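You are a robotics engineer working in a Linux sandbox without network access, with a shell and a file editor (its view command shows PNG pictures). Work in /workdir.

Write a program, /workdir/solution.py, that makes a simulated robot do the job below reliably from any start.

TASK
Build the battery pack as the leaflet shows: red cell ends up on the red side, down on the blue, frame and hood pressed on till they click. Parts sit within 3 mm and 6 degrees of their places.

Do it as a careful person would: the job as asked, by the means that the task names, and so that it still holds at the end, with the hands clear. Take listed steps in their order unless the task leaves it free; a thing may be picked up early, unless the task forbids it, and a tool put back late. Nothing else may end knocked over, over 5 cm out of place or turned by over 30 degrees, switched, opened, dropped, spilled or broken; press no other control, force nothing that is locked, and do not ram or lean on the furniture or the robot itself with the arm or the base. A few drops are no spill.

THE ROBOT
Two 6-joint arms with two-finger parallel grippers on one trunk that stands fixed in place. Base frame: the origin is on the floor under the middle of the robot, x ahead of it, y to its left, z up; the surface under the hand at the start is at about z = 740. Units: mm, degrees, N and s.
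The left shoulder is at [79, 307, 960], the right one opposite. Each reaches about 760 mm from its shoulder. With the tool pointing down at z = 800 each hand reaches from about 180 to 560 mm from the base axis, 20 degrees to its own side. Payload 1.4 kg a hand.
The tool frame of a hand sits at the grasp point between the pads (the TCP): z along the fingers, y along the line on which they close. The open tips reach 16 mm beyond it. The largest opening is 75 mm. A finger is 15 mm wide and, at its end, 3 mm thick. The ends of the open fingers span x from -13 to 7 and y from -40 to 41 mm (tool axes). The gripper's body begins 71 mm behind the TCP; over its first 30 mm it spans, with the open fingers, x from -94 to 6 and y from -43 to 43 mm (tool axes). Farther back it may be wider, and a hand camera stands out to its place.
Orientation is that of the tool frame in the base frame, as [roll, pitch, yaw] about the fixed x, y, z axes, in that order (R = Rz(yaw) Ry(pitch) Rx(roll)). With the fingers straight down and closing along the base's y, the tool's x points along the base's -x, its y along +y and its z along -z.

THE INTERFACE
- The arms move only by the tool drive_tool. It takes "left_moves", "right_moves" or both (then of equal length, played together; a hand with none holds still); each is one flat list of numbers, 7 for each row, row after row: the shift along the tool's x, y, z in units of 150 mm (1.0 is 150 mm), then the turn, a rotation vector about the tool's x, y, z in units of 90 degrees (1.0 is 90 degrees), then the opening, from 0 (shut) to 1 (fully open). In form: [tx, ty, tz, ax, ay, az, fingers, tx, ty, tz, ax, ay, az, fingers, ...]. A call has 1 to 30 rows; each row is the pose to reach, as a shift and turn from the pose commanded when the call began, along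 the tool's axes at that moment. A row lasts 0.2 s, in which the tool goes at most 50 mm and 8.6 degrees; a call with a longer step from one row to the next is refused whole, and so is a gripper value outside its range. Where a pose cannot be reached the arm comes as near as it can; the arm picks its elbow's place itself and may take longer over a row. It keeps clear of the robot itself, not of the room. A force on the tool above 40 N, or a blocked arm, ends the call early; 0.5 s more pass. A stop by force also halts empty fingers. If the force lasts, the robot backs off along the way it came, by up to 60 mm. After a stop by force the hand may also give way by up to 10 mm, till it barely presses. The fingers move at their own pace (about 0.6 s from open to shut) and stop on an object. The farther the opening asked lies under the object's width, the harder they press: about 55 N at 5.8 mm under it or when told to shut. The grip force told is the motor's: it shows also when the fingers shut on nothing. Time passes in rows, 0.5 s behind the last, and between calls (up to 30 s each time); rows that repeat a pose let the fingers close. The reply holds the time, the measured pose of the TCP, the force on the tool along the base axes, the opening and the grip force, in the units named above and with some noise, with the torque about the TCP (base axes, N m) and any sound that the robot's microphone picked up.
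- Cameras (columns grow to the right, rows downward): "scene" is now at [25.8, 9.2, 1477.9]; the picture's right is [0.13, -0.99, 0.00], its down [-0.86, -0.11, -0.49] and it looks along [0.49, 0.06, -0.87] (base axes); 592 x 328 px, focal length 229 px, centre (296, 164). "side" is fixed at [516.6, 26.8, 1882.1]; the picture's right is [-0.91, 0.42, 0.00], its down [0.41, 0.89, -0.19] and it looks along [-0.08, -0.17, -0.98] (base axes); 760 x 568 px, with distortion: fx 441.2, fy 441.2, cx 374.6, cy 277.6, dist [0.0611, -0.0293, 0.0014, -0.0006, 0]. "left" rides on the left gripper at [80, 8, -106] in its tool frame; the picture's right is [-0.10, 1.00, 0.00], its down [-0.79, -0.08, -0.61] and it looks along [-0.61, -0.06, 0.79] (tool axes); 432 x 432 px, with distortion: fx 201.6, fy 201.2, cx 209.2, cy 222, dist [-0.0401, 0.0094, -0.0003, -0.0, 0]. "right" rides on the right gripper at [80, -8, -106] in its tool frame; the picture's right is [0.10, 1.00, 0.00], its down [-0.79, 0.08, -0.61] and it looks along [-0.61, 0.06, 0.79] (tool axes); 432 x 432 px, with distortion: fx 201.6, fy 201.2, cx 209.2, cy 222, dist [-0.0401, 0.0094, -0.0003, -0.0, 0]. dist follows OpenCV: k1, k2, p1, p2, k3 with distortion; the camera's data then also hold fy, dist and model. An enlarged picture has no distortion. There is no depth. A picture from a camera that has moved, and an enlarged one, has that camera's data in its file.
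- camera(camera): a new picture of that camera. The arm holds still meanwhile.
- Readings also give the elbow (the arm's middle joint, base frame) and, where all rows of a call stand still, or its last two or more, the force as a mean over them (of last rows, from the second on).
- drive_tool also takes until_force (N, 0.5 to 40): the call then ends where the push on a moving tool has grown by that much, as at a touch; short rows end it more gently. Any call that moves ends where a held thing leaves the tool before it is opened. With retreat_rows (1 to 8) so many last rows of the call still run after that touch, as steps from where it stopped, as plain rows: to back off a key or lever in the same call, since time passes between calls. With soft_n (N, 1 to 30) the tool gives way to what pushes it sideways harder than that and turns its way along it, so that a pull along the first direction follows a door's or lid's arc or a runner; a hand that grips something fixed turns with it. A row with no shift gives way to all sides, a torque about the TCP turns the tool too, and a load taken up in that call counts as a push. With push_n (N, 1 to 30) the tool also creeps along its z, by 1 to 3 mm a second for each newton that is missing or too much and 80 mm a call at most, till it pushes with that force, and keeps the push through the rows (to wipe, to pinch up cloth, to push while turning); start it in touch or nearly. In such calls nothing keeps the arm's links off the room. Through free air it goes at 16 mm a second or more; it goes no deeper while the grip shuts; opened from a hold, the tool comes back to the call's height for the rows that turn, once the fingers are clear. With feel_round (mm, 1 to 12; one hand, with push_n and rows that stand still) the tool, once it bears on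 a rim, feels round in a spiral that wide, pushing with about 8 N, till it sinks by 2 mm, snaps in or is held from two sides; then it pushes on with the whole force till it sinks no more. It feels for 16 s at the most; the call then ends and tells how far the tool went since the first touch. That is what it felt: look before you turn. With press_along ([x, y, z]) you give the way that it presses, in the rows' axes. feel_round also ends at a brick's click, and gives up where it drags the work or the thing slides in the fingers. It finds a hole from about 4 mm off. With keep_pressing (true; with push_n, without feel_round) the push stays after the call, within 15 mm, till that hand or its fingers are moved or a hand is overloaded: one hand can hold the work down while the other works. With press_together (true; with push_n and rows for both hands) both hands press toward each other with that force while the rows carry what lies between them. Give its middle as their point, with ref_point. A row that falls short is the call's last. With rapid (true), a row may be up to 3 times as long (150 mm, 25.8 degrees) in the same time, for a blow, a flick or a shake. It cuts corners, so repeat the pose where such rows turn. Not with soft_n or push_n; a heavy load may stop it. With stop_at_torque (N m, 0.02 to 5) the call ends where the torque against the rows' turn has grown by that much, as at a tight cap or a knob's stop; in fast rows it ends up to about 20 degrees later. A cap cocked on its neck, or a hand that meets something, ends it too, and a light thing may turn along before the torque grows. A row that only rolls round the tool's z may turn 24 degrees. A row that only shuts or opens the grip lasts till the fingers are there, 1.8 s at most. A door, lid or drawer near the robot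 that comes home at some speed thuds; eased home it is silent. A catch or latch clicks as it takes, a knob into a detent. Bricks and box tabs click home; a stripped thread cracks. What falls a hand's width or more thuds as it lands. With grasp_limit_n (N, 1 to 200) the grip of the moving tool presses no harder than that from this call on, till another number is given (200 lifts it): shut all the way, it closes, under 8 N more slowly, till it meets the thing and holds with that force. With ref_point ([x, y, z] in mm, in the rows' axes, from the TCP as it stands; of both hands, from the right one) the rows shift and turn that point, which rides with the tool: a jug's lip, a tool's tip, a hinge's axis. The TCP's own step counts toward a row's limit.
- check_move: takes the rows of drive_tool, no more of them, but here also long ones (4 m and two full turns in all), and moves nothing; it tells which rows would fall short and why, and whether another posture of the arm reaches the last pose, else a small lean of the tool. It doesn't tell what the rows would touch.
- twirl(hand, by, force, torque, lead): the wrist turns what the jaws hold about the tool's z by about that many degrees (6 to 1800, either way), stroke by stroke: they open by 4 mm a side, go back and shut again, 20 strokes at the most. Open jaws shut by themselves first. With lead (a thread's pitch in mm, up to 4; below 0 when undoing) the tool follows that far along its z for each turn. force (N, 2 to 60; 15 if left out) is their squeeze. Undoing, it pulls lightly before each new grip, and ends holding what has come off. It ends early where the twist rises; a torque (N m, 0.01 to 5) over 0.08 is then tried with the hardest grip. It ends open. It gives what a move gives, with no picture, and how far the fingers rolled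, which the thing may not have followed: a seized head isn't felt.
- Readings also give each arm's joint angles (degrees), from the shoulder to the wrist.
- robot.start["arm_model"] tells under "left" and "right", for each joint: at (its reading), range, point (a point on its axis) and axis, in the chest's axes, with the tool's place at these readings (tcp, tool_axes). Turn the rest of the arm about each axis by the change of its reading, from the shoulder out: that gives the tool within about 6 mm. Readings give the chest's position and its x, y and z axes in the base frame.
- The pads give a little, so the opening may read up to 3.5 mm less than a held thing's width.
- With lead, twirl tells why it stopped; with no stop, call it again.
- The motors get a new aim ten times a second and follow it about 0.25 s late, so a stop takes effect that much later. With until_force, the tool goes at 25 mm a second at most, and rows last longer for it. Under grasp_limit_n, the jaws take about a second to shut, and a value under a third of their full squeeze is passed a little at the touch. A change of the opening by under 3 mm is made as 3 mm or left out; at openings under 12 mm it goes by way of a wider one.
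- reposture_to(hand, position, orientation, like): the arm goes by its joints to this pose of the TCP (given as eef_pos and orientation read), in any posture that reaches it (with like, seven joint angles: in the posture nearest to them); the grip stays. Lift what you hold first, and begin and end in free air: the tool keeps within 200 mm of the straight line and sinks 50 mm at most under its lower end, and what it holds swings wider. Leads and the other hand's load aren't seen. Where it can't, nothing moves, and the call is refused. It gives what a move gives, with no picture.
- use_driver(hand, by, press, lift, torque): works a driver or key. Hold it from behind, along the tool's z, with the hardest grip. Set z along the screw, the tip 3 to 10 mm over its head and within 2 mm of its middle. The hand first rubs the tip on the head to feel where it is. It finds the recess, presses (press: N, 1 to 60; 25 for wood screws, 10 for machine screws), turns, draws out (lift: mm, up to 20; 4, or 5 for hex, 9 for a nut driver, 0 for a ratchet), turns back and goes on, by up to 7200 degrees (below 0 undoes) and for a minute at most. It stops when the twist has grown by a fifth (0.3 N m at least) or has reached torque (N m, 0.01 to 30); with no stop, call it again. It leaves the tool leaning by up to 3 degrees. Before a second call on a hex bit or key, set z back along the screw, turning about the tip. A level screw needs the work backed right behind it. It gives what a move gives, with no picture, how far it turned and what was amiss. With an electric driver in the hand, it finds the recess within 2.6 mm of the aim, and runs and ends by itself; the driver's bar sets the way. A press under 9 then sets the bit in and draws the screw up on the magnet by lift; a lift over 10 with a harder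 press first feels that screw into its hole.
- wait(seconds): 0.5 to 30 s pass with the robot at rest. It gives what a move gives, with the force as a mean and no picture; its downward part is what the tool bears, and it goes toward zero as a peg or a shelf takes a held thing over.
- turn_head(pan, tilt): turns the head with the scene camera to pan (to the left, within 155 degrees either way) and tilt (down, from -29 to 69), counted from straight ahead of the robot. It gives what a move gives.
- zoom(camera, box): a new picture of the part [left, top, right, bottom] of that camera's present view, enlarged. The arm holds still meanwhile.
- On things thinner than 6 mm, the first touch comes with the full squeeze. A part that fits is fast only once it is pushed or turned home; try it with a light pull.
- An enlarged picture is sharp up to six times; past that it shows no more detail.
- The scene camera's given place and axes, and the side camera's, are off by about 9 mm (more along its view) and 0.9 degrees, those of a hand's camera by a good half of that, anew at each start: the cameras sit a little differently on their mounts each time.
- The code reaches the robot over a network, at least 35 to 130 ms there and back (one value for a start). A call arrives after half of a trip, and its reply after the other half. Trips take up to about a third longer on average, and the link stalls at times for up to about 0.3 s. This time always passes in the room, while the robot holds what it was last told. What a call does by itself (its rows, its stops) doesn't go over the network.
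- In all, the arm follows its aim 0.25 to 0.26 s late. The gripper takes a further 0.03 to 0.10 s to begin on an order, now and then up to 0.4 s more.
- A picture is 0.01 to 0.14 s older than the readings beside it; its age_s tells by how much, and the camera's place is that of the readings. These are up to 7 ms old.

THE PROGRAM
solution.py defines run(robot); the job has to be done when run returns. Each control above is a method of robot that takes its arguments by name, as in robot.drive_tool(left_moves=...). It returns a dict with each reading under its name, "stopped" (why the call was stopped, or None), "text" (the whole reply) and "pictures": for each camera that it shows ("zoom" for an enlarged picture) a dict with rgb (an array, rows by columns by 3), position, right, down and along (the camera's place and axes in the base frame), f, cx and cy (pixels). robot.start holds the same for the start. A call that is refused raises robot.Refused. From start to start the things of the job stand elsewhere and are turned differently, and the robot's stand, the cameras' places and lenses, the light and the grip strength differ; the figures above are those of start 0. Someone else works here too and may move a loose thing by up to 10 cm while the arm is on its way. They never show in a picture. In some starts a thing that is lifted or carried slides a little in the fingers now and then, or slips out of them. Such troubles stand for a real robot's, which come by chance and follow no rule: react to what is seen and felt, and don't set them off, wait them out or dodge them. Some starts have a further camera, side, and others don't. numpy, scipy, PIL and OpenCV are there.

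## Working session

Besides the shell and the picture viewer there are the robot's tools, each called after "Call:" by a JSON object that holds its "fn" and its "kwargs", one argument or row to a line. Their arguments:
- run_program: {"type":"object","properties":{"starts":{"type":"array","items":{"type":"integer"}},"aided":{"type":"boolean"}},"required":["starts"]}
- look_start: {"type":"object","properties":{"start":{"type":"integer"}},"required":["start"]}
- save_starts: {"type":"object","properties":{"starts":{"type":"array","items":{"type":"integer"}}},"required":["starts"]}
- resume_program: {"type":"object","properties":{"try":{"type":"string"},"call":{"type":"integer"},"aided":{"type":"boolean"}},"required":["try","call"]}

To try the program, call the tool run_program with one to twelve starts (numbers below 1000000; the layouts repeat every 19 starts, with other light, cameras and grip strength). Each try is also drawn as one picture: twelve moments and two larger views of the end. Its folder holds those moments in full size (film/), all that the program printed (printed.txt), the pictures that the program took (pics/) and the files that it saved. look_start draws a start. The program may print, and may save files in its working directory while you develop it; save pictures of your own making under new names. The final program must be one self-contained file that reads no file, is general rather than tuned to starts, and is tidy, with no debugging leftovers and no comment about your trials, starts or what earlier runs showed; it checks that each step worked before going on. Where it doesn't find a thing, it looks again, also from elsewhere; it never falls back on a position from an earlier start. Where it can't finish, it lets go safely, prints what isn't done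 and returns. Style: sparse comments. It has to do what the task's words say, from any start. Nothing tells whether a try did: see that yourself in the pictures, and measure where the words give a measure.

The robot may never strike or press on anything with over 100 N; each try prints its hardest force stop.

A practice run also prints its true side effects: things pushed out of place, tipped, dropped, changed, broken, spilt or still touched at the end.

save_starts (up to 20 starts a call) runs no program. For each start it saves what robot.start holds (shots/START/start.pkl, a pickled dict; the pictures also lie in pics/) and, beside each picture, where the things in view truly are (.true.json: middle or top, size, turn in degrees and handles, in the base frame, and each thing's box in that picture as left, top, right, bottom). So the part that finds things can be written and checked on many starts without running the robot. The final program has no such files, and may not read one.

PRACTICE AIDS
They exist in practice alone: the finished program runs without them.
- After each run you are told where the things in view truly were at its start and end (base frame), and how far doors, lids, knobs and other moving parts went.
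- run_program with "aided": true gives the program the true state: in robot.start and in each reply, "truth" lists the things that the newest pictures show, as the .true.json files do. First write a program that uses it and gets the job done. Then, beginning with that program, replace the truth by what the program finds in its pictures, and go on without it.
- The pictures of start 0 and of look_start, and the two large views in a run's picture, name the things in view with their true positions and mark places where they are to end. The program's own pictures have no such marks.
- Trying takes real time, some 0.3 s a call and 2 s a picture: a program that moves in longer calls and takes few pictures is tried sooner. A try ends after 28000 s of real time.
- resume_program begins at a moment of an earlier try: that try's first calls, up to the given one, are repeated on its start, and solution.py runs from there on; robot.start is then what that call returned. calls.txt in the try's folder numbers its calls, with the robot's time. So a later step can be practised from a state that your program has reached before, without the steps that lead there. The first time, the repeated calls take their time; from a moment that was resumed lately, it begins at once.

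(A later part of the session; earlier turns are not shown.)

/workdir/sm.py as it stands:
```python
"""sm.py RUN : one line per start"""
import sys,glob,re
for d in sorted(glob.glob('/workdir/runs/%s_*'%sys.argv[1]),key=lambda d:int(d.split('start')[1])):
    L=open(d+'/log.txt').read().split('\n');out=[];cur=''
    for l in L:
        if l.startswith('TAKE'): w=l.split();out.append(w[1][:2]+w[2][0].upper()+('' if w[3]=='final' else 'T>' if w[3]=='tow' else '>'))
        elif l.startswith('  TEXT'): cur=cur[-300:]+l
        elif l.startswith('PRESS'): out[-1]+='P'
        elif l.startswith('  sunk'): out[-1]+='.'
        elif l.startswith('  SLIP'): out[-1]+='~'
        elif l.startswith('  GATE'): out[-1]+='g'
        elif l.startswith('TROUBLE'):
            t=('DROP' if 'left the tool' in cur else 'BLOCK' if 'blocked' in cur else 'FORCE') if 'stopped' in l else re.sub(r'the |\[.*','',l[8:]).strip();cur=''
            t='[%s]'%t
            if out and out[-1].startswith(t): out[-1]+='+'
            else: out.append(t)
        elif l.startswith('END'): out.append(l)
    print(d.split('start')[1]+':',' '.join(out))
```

```bash
cd /workdir; python3 sm.py 039; python3 sm.py 040; ./lg 039_start70 | grep -v "distrust\|truth" | sed -n '9,32p'; ./lg 040_start76 | grep -v "distrust\|truth" | head -76
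```

```text
70: hoR> hoR.P END 0 [1035.1] 426.10
76: [hand cameras do not see base]+ frL.P blR [DROP] blR~.. END 3 [1065.6] 510.43
 see 8 r base q 0.75 moved [1.28 -0.86 -0.02 -0.28 -0.25 -0.38]
 handle 9 [0.52, 0.0005113828596016469]
 see 10 r hood q 0.72 moved [0.87 -3.13 10.49 -0.93 -0.5 -1.37]
TAKE hood right rake q [0.41 50.95 65.56 39.51 0.79 1.78] [-68.35 0.04 43.99] [837.6]
 see 11 r hood q 0.64 moved [2.68 0.46 0.09 -1.88 -0.75 -0.87]
 see 12 r hood q 0.68 moved [0.17 -0.59 -1.06 0.08 -1.1 0.28]
 servo [0.51 -0.33 1.97] 0.41
 see 13 r hood q 0.60 moved [0.15 -0.68 -0.67 -0.01 -0.88 0.14]
 servo [0.05 -0.23 -1.35] 0.23
survey [('holder', [491, 160, 751], 0), ('hood', [459, -327, 773], 89)]
 handle 14 [0.52, 0.25264122487785984]
 see 15 r hood q 0.52 moved [6.46 0.67 1.49 -0.5 -0.52 -0.2 ]
TAKE hood right final q [-0.27 60.01 60.96 57.95 0.1 -15.94] cost 5.25 [885.6]
 see 16 r hood q 0.60 moved [-4.65 2.53 -3.34 -0.35 -0.17 -0.21]
 see 17 r hood q 0.61 moved [-0.26 0.03 0.44 0.26 0.26 0.01]
 servo [1.52 -0.82 2.79] 0.61
 see 18 r hood q 0.53 moved [0.18 -1.18 -1.11 -0.16 -0.45 0.32]
 servo [-1.03 -1.1 -1.09] 0.28
 see 19 r hood q 0.67 moved [0.04 -0.51 0.07 -0.09 -0.03 0.89]
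 servo [-1.63 0.37 -1.75] 0.22
 see 20 r hood q 0.66 moved [-0.5 0.39 0.04 0.08 0.07 0.31]
 servo [1.17 -0.44 3.86] 0.22
 see 21 r hood q 0.66 moved [-0.47 -0.14 -0.05 -0.1 0.24 0.21]
 servo [2.35 0.73 3.65] 0.36
survey [('holder', [472, 208, 751], 0), ('hood', [546, -454, 772], 90), ('red', [457, -217, 753], 0), ('board', [419, -380, 749], 0), ('blue', [417, -135, 753], 0)]
mount left [1.26 -0.37 -11.65 0.15 -0.45 -0.08] 0.74
 see 2 l base q 0.46 moved [-0.03 -14.56 -5.5 -0.15 2.18 -1.26]
 see 3 l base q 0.43 moved [5.25 -13.41 -4.27 -0.32 1.62 -1.2 ]
 see 4 l base q 0.47 moved [2.2 -12.49 -5.76 -0.07 2.31 -1.33]
 see 5 l base q 0.40 moved [5.02 -10.24 -0.58 -0.56 -0.78 -1.85]
 see 6 l base q 0.42 moved [-3.66 -11.73 -2.71 0.46 0.92 -0.19]
mount right [6.03 -0.76 -8.06 0.35 -0.54 -0.17] 0.67
 see 8 r base q 0.51 moved [4.93 -14.08 -5.31 -0.63 2.34 3.36]
 see 9 r base q 0.42 moved [0.69 -4.65 0.16 -0.36 0.11 -0.42]
 see 10 r base q 0.51 moved [2.88 -0.19 1.06 0.05 -0.74 -0.24]
 see 11 r base q 0.46 moved [-0.38 -0.19 -0.2 -0.35 0.03 0.08]
 see 12 r base q 0.45 moved [-2.5 -1.38 -1.07 -0.15 0.35 -0.31]
TROUBLE the hand cameras do not see the base [591.4] 
survey [('holder', [481, 197, 751], 0), ('hood', [555, -465, 772], 90), ('red', [466, -228, 753], 0), ('board', [427, -391, 749], 0), ('blue', [426, -146, 753], 0)]
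 see 13 l base q 0.45 moved [-9.39 -3.32 -5.93 0.09 2.36 -1.45]
 see 14 l base q 0.39 moved [-4.77 -1.87 0.02 -2.33 1.56 -1.99]
 see 15 l base q 0.45 moved [-6.75 -1.42 -5.51 -0.12 2.44 -1.76]
 see 16 l base q 0.44 moved [-3.69 -0.57 -4.35 0.03 1.8 -1.94]
 see 17 l base q 0.43 moved [-10.99 -2.4 -6. 0.05 1.97 -0.91]
 see 18 r base q 0.46 moved [-12.61 1.9 -10.8 -0.72 2.29 2.86]
 see 19 r base q 0.42 moved [-7.04 -7.52 -8.59 -1.69 2.48 2.79]
 see 20 r base q 0.51 moved [-0.3 -2.92 -5.92 -0.9 0.91 2.69]
 see 21 r base q 0.46 moved [-0.87 0. -0.67 -0.04 0.32 0.36]
 see 22 r base q 0.47 moved [-4.2 1.06 -1.34 0.34 0.48 -0.21]
TROUBLE the hand cameras do not see the base [695.9] 
survey [('holder', [481, 197, 751], 0), ('hood', [555, -465, 772], 90), ('red', [466, -228, 753], 0), ('board', [428, -391, 749], 0), ('blue', [426, -146, 753], 0)]
 see 23 l base q 0.46 moved [-9.44 -3.54 -5.78 -0.07 2.29 -1.65]
 see 24 l base q 0.39 moved [-4.22 -1.56 -1.77 -1.21 1.89 -1.75]
 see 25 l base q 0.45 moved [-6.86 -1.26 -5.65 -0.05 2.53 -1.8 ]
 see 26 l base q 0.43 moved [-4.18 -1.27 -3.82 -0.07 1.7 -2.03]
 see 27 l base q 0.43 moved [-11.48 -2.48 -6.12 -0.03 2.01 -1.03]
 see 28 r base q 0.51 moved [-6.6 -1.08 -6.99 -0.83 4.16 2.81]
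 see 29 r base q 0.42 moved [4.12 -2.99 2.42 0.42 -1.43 -0.23]
 see 30 r base q 0.51 moved [4.39 -0.77 2.13 0.53 -1.65 -0.09]
 see 31 r base q 0.46 moved [0.25 2.37 0.94 0.43 -0.53 0.12]
 see 32 r base q 0.76 moved [-0.82 -3.19 -0.38 -0.41 -0.63 -0.24]
WATCH [-90.87 -203.3 236.56 1. ] [12.49 36.58 68.34 50.32 -31.82 -48.46]
 see 33 r base q 0.59 moved [2.01 1.76 1.41 0.24 -0.93 0.15]
 see 34 r base q 0.59 moved [0.16 0.33 -0.23 0.11 -0.19 -0.04]
 seated 35 frame 0.25 [-2.52 -1.7 0.17 -1.32 -1.47 -0.49]
 askew 36 0.70 [-12.11 7.92 12.44 0.29 0.47 6.75]
TAKE frame left final q [-31.93 37.6 100.89 -13.63 -6.29 -3.96] cost 2.58 [804.8]
 see 37 l frame q 0.76 moved [1.09 -2.46 -7.14 0.17 1.04 -0.67]
 see 38 l frame q 0.75 moved [2.47 1.87 0.03 -0.13 -0.17 0.32]
 servo [1.31 2.3 -2.8 ] 0.27
 see 39 l frame q 0.73 moved [0.01 0.37 0.03 0.03 -0.07 0.02]
 servo [0.49 -0.17 -1.42] 0.49
 see 40 l frame q 0.66 moved [-0.52 -0.21 -0.78 0.78 1.14 0.02]
 servo [-0.06 -0.17 -1.3 ] 0.50
 see 41 l frame q 0.70 moved [-0.38 0.02 0.56 -0.18 0.26 0.15]
 servo [-1.52 0.72 0.71] 0.50
 see 42 l frame q 0.53 moved [-0.06 0.03 0.22 -0.83 -0.2 -0.08]
 servo [-0.29 -0.04 1.49] 0.51
 see 43 l frame q 0.71 moved [0.09 0.18 0.79 -0.01 0.33 -0.02]
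 servo [-0.23 0.05 0.26] 0.58
 gripped 2.70 4
 see 44 l frame q 0.72 moved [0.65 -1.21 0.16 -0.44 -0.15 -0.69]
INSERT frame q [-29.51 41.25 95.2 -12.29 0.84 0.74] [843.8]
WATCH [-88.96 -204.15 237.31 1. ] [12.44 36.17 68.84 49.86 -32.34 -49.22]
 see 45 r base q 0.73 moved [-1.74 3.23 -0.11 0.01 0.04 0.26]
 see 46 l base q 0.72 moved [2.76 -1.12 0.35 0.5 0.13 -0.37]
 see 47 l frame q 0.76 moved [-0.71 0.55 0.04 0.1 0.53 0.33]
 see 48 r base q 0.77 moved [0.05 0.04 -0.13 -0.03 0.02 -0. ]
 see 49 r frame q 0.68 moved [-0.24 1.37 0.11 0.54 0.47 0.59]
 see 50 l base q 0.74 moved [0.63 0.97 0.82 0.1 -0.09 0.04]
 see 51 l frame q 0.75 moved [0.27 -0.12 0.16 -0.11 -0.55 -0.55]
 see 52 r base q 0.75 moved [0.1 -0.23 -0.11 -0.04 0.09 -0.12]
 see 53 r frame q 0.69 moved [0.31 0.97 -0.08 0.42 0.2 0.55]
 servo [-0.83 -0.33 -0.54] 0.22
 sunk -1.90
 push 1 moved [-1.47 0.58 -5.4 ] clicks 0
 see 54 l base q 0.72 moved [-0.02 -0.03 -0.08 0.1 -0.08 0.06]
 see 55 l frame q 0.73 moved [1.07 -0.69 -0.47 0.39 0.39 -0.55]
 see 56 r base q 0.74 moved [0.64 0.27 -0.28 0.2 -0.42 -0.06]
 see 57 r frame q 0.75 moved [0.17 0.35 0.48 -0.32 0.08 0.44]
```

```bash
cd /workdir; ./lg 040_start76 "TAKE blue" | grep -v "distrust\|truth\|base q" | head -64
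```

```text
TAKE blue right final q [33.95 30.13 130.86 -9.1 35.37 47.15] cost 3.93 [912.8]
 see 65 r blue q 0.74 moved [-1.5 1.65 0.48 -0.06 -0.26 -0.38]
 see 66 r blue q 0.68 moved [-1.5 -0.31 0.04 0.27 -0.88 -0.27]
 servo [1.62 -1.64 0.4 ] 0.51
 see 67 r blue q 0.68 moved [0.36 0.09 0.12 0.2 -0.66 0.04]
 servo [1.13 0.21 -0.1 ] 1.47
 see 68 r blue q 0.73 moved [-0.07 0.4 -0.02 0.15 -0.18 -0.05]
 servo [1.52 -0.89 0.58] 0.31
 see 69 r blue q 0.72 moved [0.37 -0.27 0.2 0.03 -0.09 -0. ]
 servo [1.05 1.69 0.88] 0.69
 see 70 r blue q 0.73 moved [0.33 0.08 -0.1 0.06 -0.13 0.12]
 servo [0.08 0.93 0.68] 0.64
 gripped 7.40 9
 see 71 r blue q 0.74 moved [-0.82 0.01 0.1 0.11 -0.67 -0.3 ]
INSERT blue q [19.1 50.19 70.01 19.52 -21.12 -22.58] [943.3]
 TEXT 946.50 stopped in row 12 (right hand): the held thing left the tool; the commanded pose is now the measured one
TROUBLE the right arm was stopped [946.5] 
survey [('holder', [480, 195, 751], 0), ('hood', [554, -469, 772], 90), ('blue', [448, -139, 753], 0), ('red', [464, -232, 753], 0), ('board', [426, -395, 749], 0)]
TAKE blue right final q [26.78 31.24 137.58 -33.68 19.32 18.37] cost 3.20 [960.4]
 see 72 r blue q 0.74 moved [-0.39 -1.63 0.25 -0.25 -0.04 -0.61]
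 see 73 r blue q 0.70 moved [0.34 -0.06 -0.06 0.06 -0.81 -0.04]
 servo [1.42 0.01 0.07] 0.24
 see 74 r blue q 0.76 moved [0.22 0.06 0.24 0.08 -0.41 -0.06]
 servo [0.35 -1.31 0.04] 0.36
 gripped 7.40 9
 see 75 r blue q 0.78 moved [6.53 2.34 -4.72 8.2 -10.88 4.69]
INSERT blue q [19.33 43.08 92.23 -11.03 -15.56 -5.98] [989.9]
WATCH [-96.49 202.56 241.79 1. ] [-22.27 40.01 60.04 49.61 27.17 35.56]
 see 78 r blue q 0.80 moved [1.47 0.39 -0.69 0.16 -5.78 1.51]
 see 80 l blue q 0.79 moved [3.06 4.52 -2.95 0.13 -3.46 7.79]
 SLIP 66.15
 see 82 r blue q 0.82 moved [-0.06 -1.83 1.28 -0.72 -1.96 0.14]
 see 84 l blue q 0.79 moved [-0.67 1.47 -1.51 0.42 -0.56 0. ]
 servo [-0.98 -1.17 -2.57] 1.02
 see 86 r blue q 0.82 moved [-0.53 -0.36 -0.16 -0.09 -1.12 -0.04]
 see 88 l blue q 0.80 moved [-0.53 1.77 -1.13 0.47 -0.23 -0.15]
 servo [0.38 0.3 -0. ] 0.94
 sunk -0.38
 push 1 moved [-0.37 -0.83 -0.98] clicks 1
 push 2.50 moved [1.23 -1.75 -1.12] clicks 1
 see 90 r blue q 0.82 moved [-0.19 -0.15 -0.07 -0.12 -0.81 -0.32]
 see 92 l blue q 0.79 moved [-0.85 1.06 -1.37 0.52 0. -0.29]
 inserted [0.2 0.55 4.61 -0.12 -1.05 -0.03] [1.1 -0.7 0.7]
 see 94 r blue q 0.81 moved [-0.64 -0.39 -0.27 -0.11 -0.92 0.13]
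 see 96 l blue q 0.80 moved [-0.86 2.09 -1.52 0.67 0.19 -0.39]
 see 98 r blue q 0.81 moved [-0.27 -0.28 -0.13 -0.07 -1. -0.02]
 see 100 l blue q 0.80 moved [-0.2 1.34 -0.79 0.43 0.03 -0.21]
 servo [-0.24 1.52 0. ] 0.42
 see 102 r blue q 0.82 moved [-0.27 -0.27 -0.17 -0.06 -1.02 0.03]
 see 104 l blue q 0.81 moved [-0.31 1.21 -0.97 0.55 0.04 -0.25]
 servo [0.2 0.42 -0.13] 0.31
 sunk -1.31
 push 1 moved [1.03 -3.21 -3.37] clicks 1
 push 2.50 moved [-0.29 0.89 -2.11] clicks 1
 see 106 r blue q 0.81 moved [1.22 0.77 0. -0.14 -0.62 -1.02]
 see 108 l blue q 0.78 moved [-0.3 0.13 -0.69 0.39 0.11 -0.01]
 inserted [0.56 0.1 0.51 0.42 -0.7 -0.17] [-0.2 -0.8 0.4]
 seated 110 blue 0.75 [0.59 0.2 0.12 0.36 0.13 -0.35]
END 3 [1065.6] 510.43
```

```bash
cd /workdir && ls && wc -l kin.py vis.py parts.py survey.py plan.py arm.py eyes.py job.py && cat build.py
```

```text
__pycache__
arm.py
bd.py
bs.py
build.py
cal.py
cal2.py
cal3.py
d.py
dev.py
dr.py
e1.py
e2.py
e3.py
ed.py
eyes.py
gd.py
gd2.py
gd3.py
hl.py
hl2.py
job.py
kin.py
lagd.py
lay.py
lg
mont.py
old
parts.py
pics
pl.py
plan.py
qd.py
runs
shots
sm.py
solution.py
start0
survey.py
sv.py
t11.py
t12.py
tb.py
tc.py
tf.py
th.py
th2.py
thd.py
tl.py
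tl2.py
tp.py
tr.py
trace_.py
ts.py
tt.py
vis.py
wq.py
x1.py
x2.py
x3.py
x4.py
x5.py
x6.py
xb.sh
xbegin.py
   121 kin.py
   249 vis.py
   207 parts.py
   191 survey.py
   426 plan.py
   228 arm.py
   353 eyes.py
   455 job.py
  2230 total
import sys,re
final=len(sys.argv)>1 and sys.argv[1]=='final'
out=[]
for m in 'kin vis parts survey plan arm eyes job'.split():
    lines=open(f'/workdir/{m}.py').read().split('\n')
    lines=[l for l in lines if not re.match(r'from \w+ import \*  #dev',l) and not (final and l.endswith('#dev'))]
    out.append('\n'.join(lines).strip('\n'))
    if m=='kin' and not final: out.append("import sys,glob;sys.path.insert(0,'/workdir')\nfrom trace_ import *\nimport traceback;STOP=SKIP=FROM=ONLY=HIDE=LIFTED=0;DROP={};DROPPED=[];DROPAT=(.3,.8);PLAN={}\n"+';'.join(sys.argv[2:])+"\nglobals().update(PLAN.get(int(os.getcwd().split('start')[-1]),{}) if 'start' in os.getcwd() else {})")
open('/workdir/solution.py','w').write('\n\n\n'.join(out)+'\n')
```

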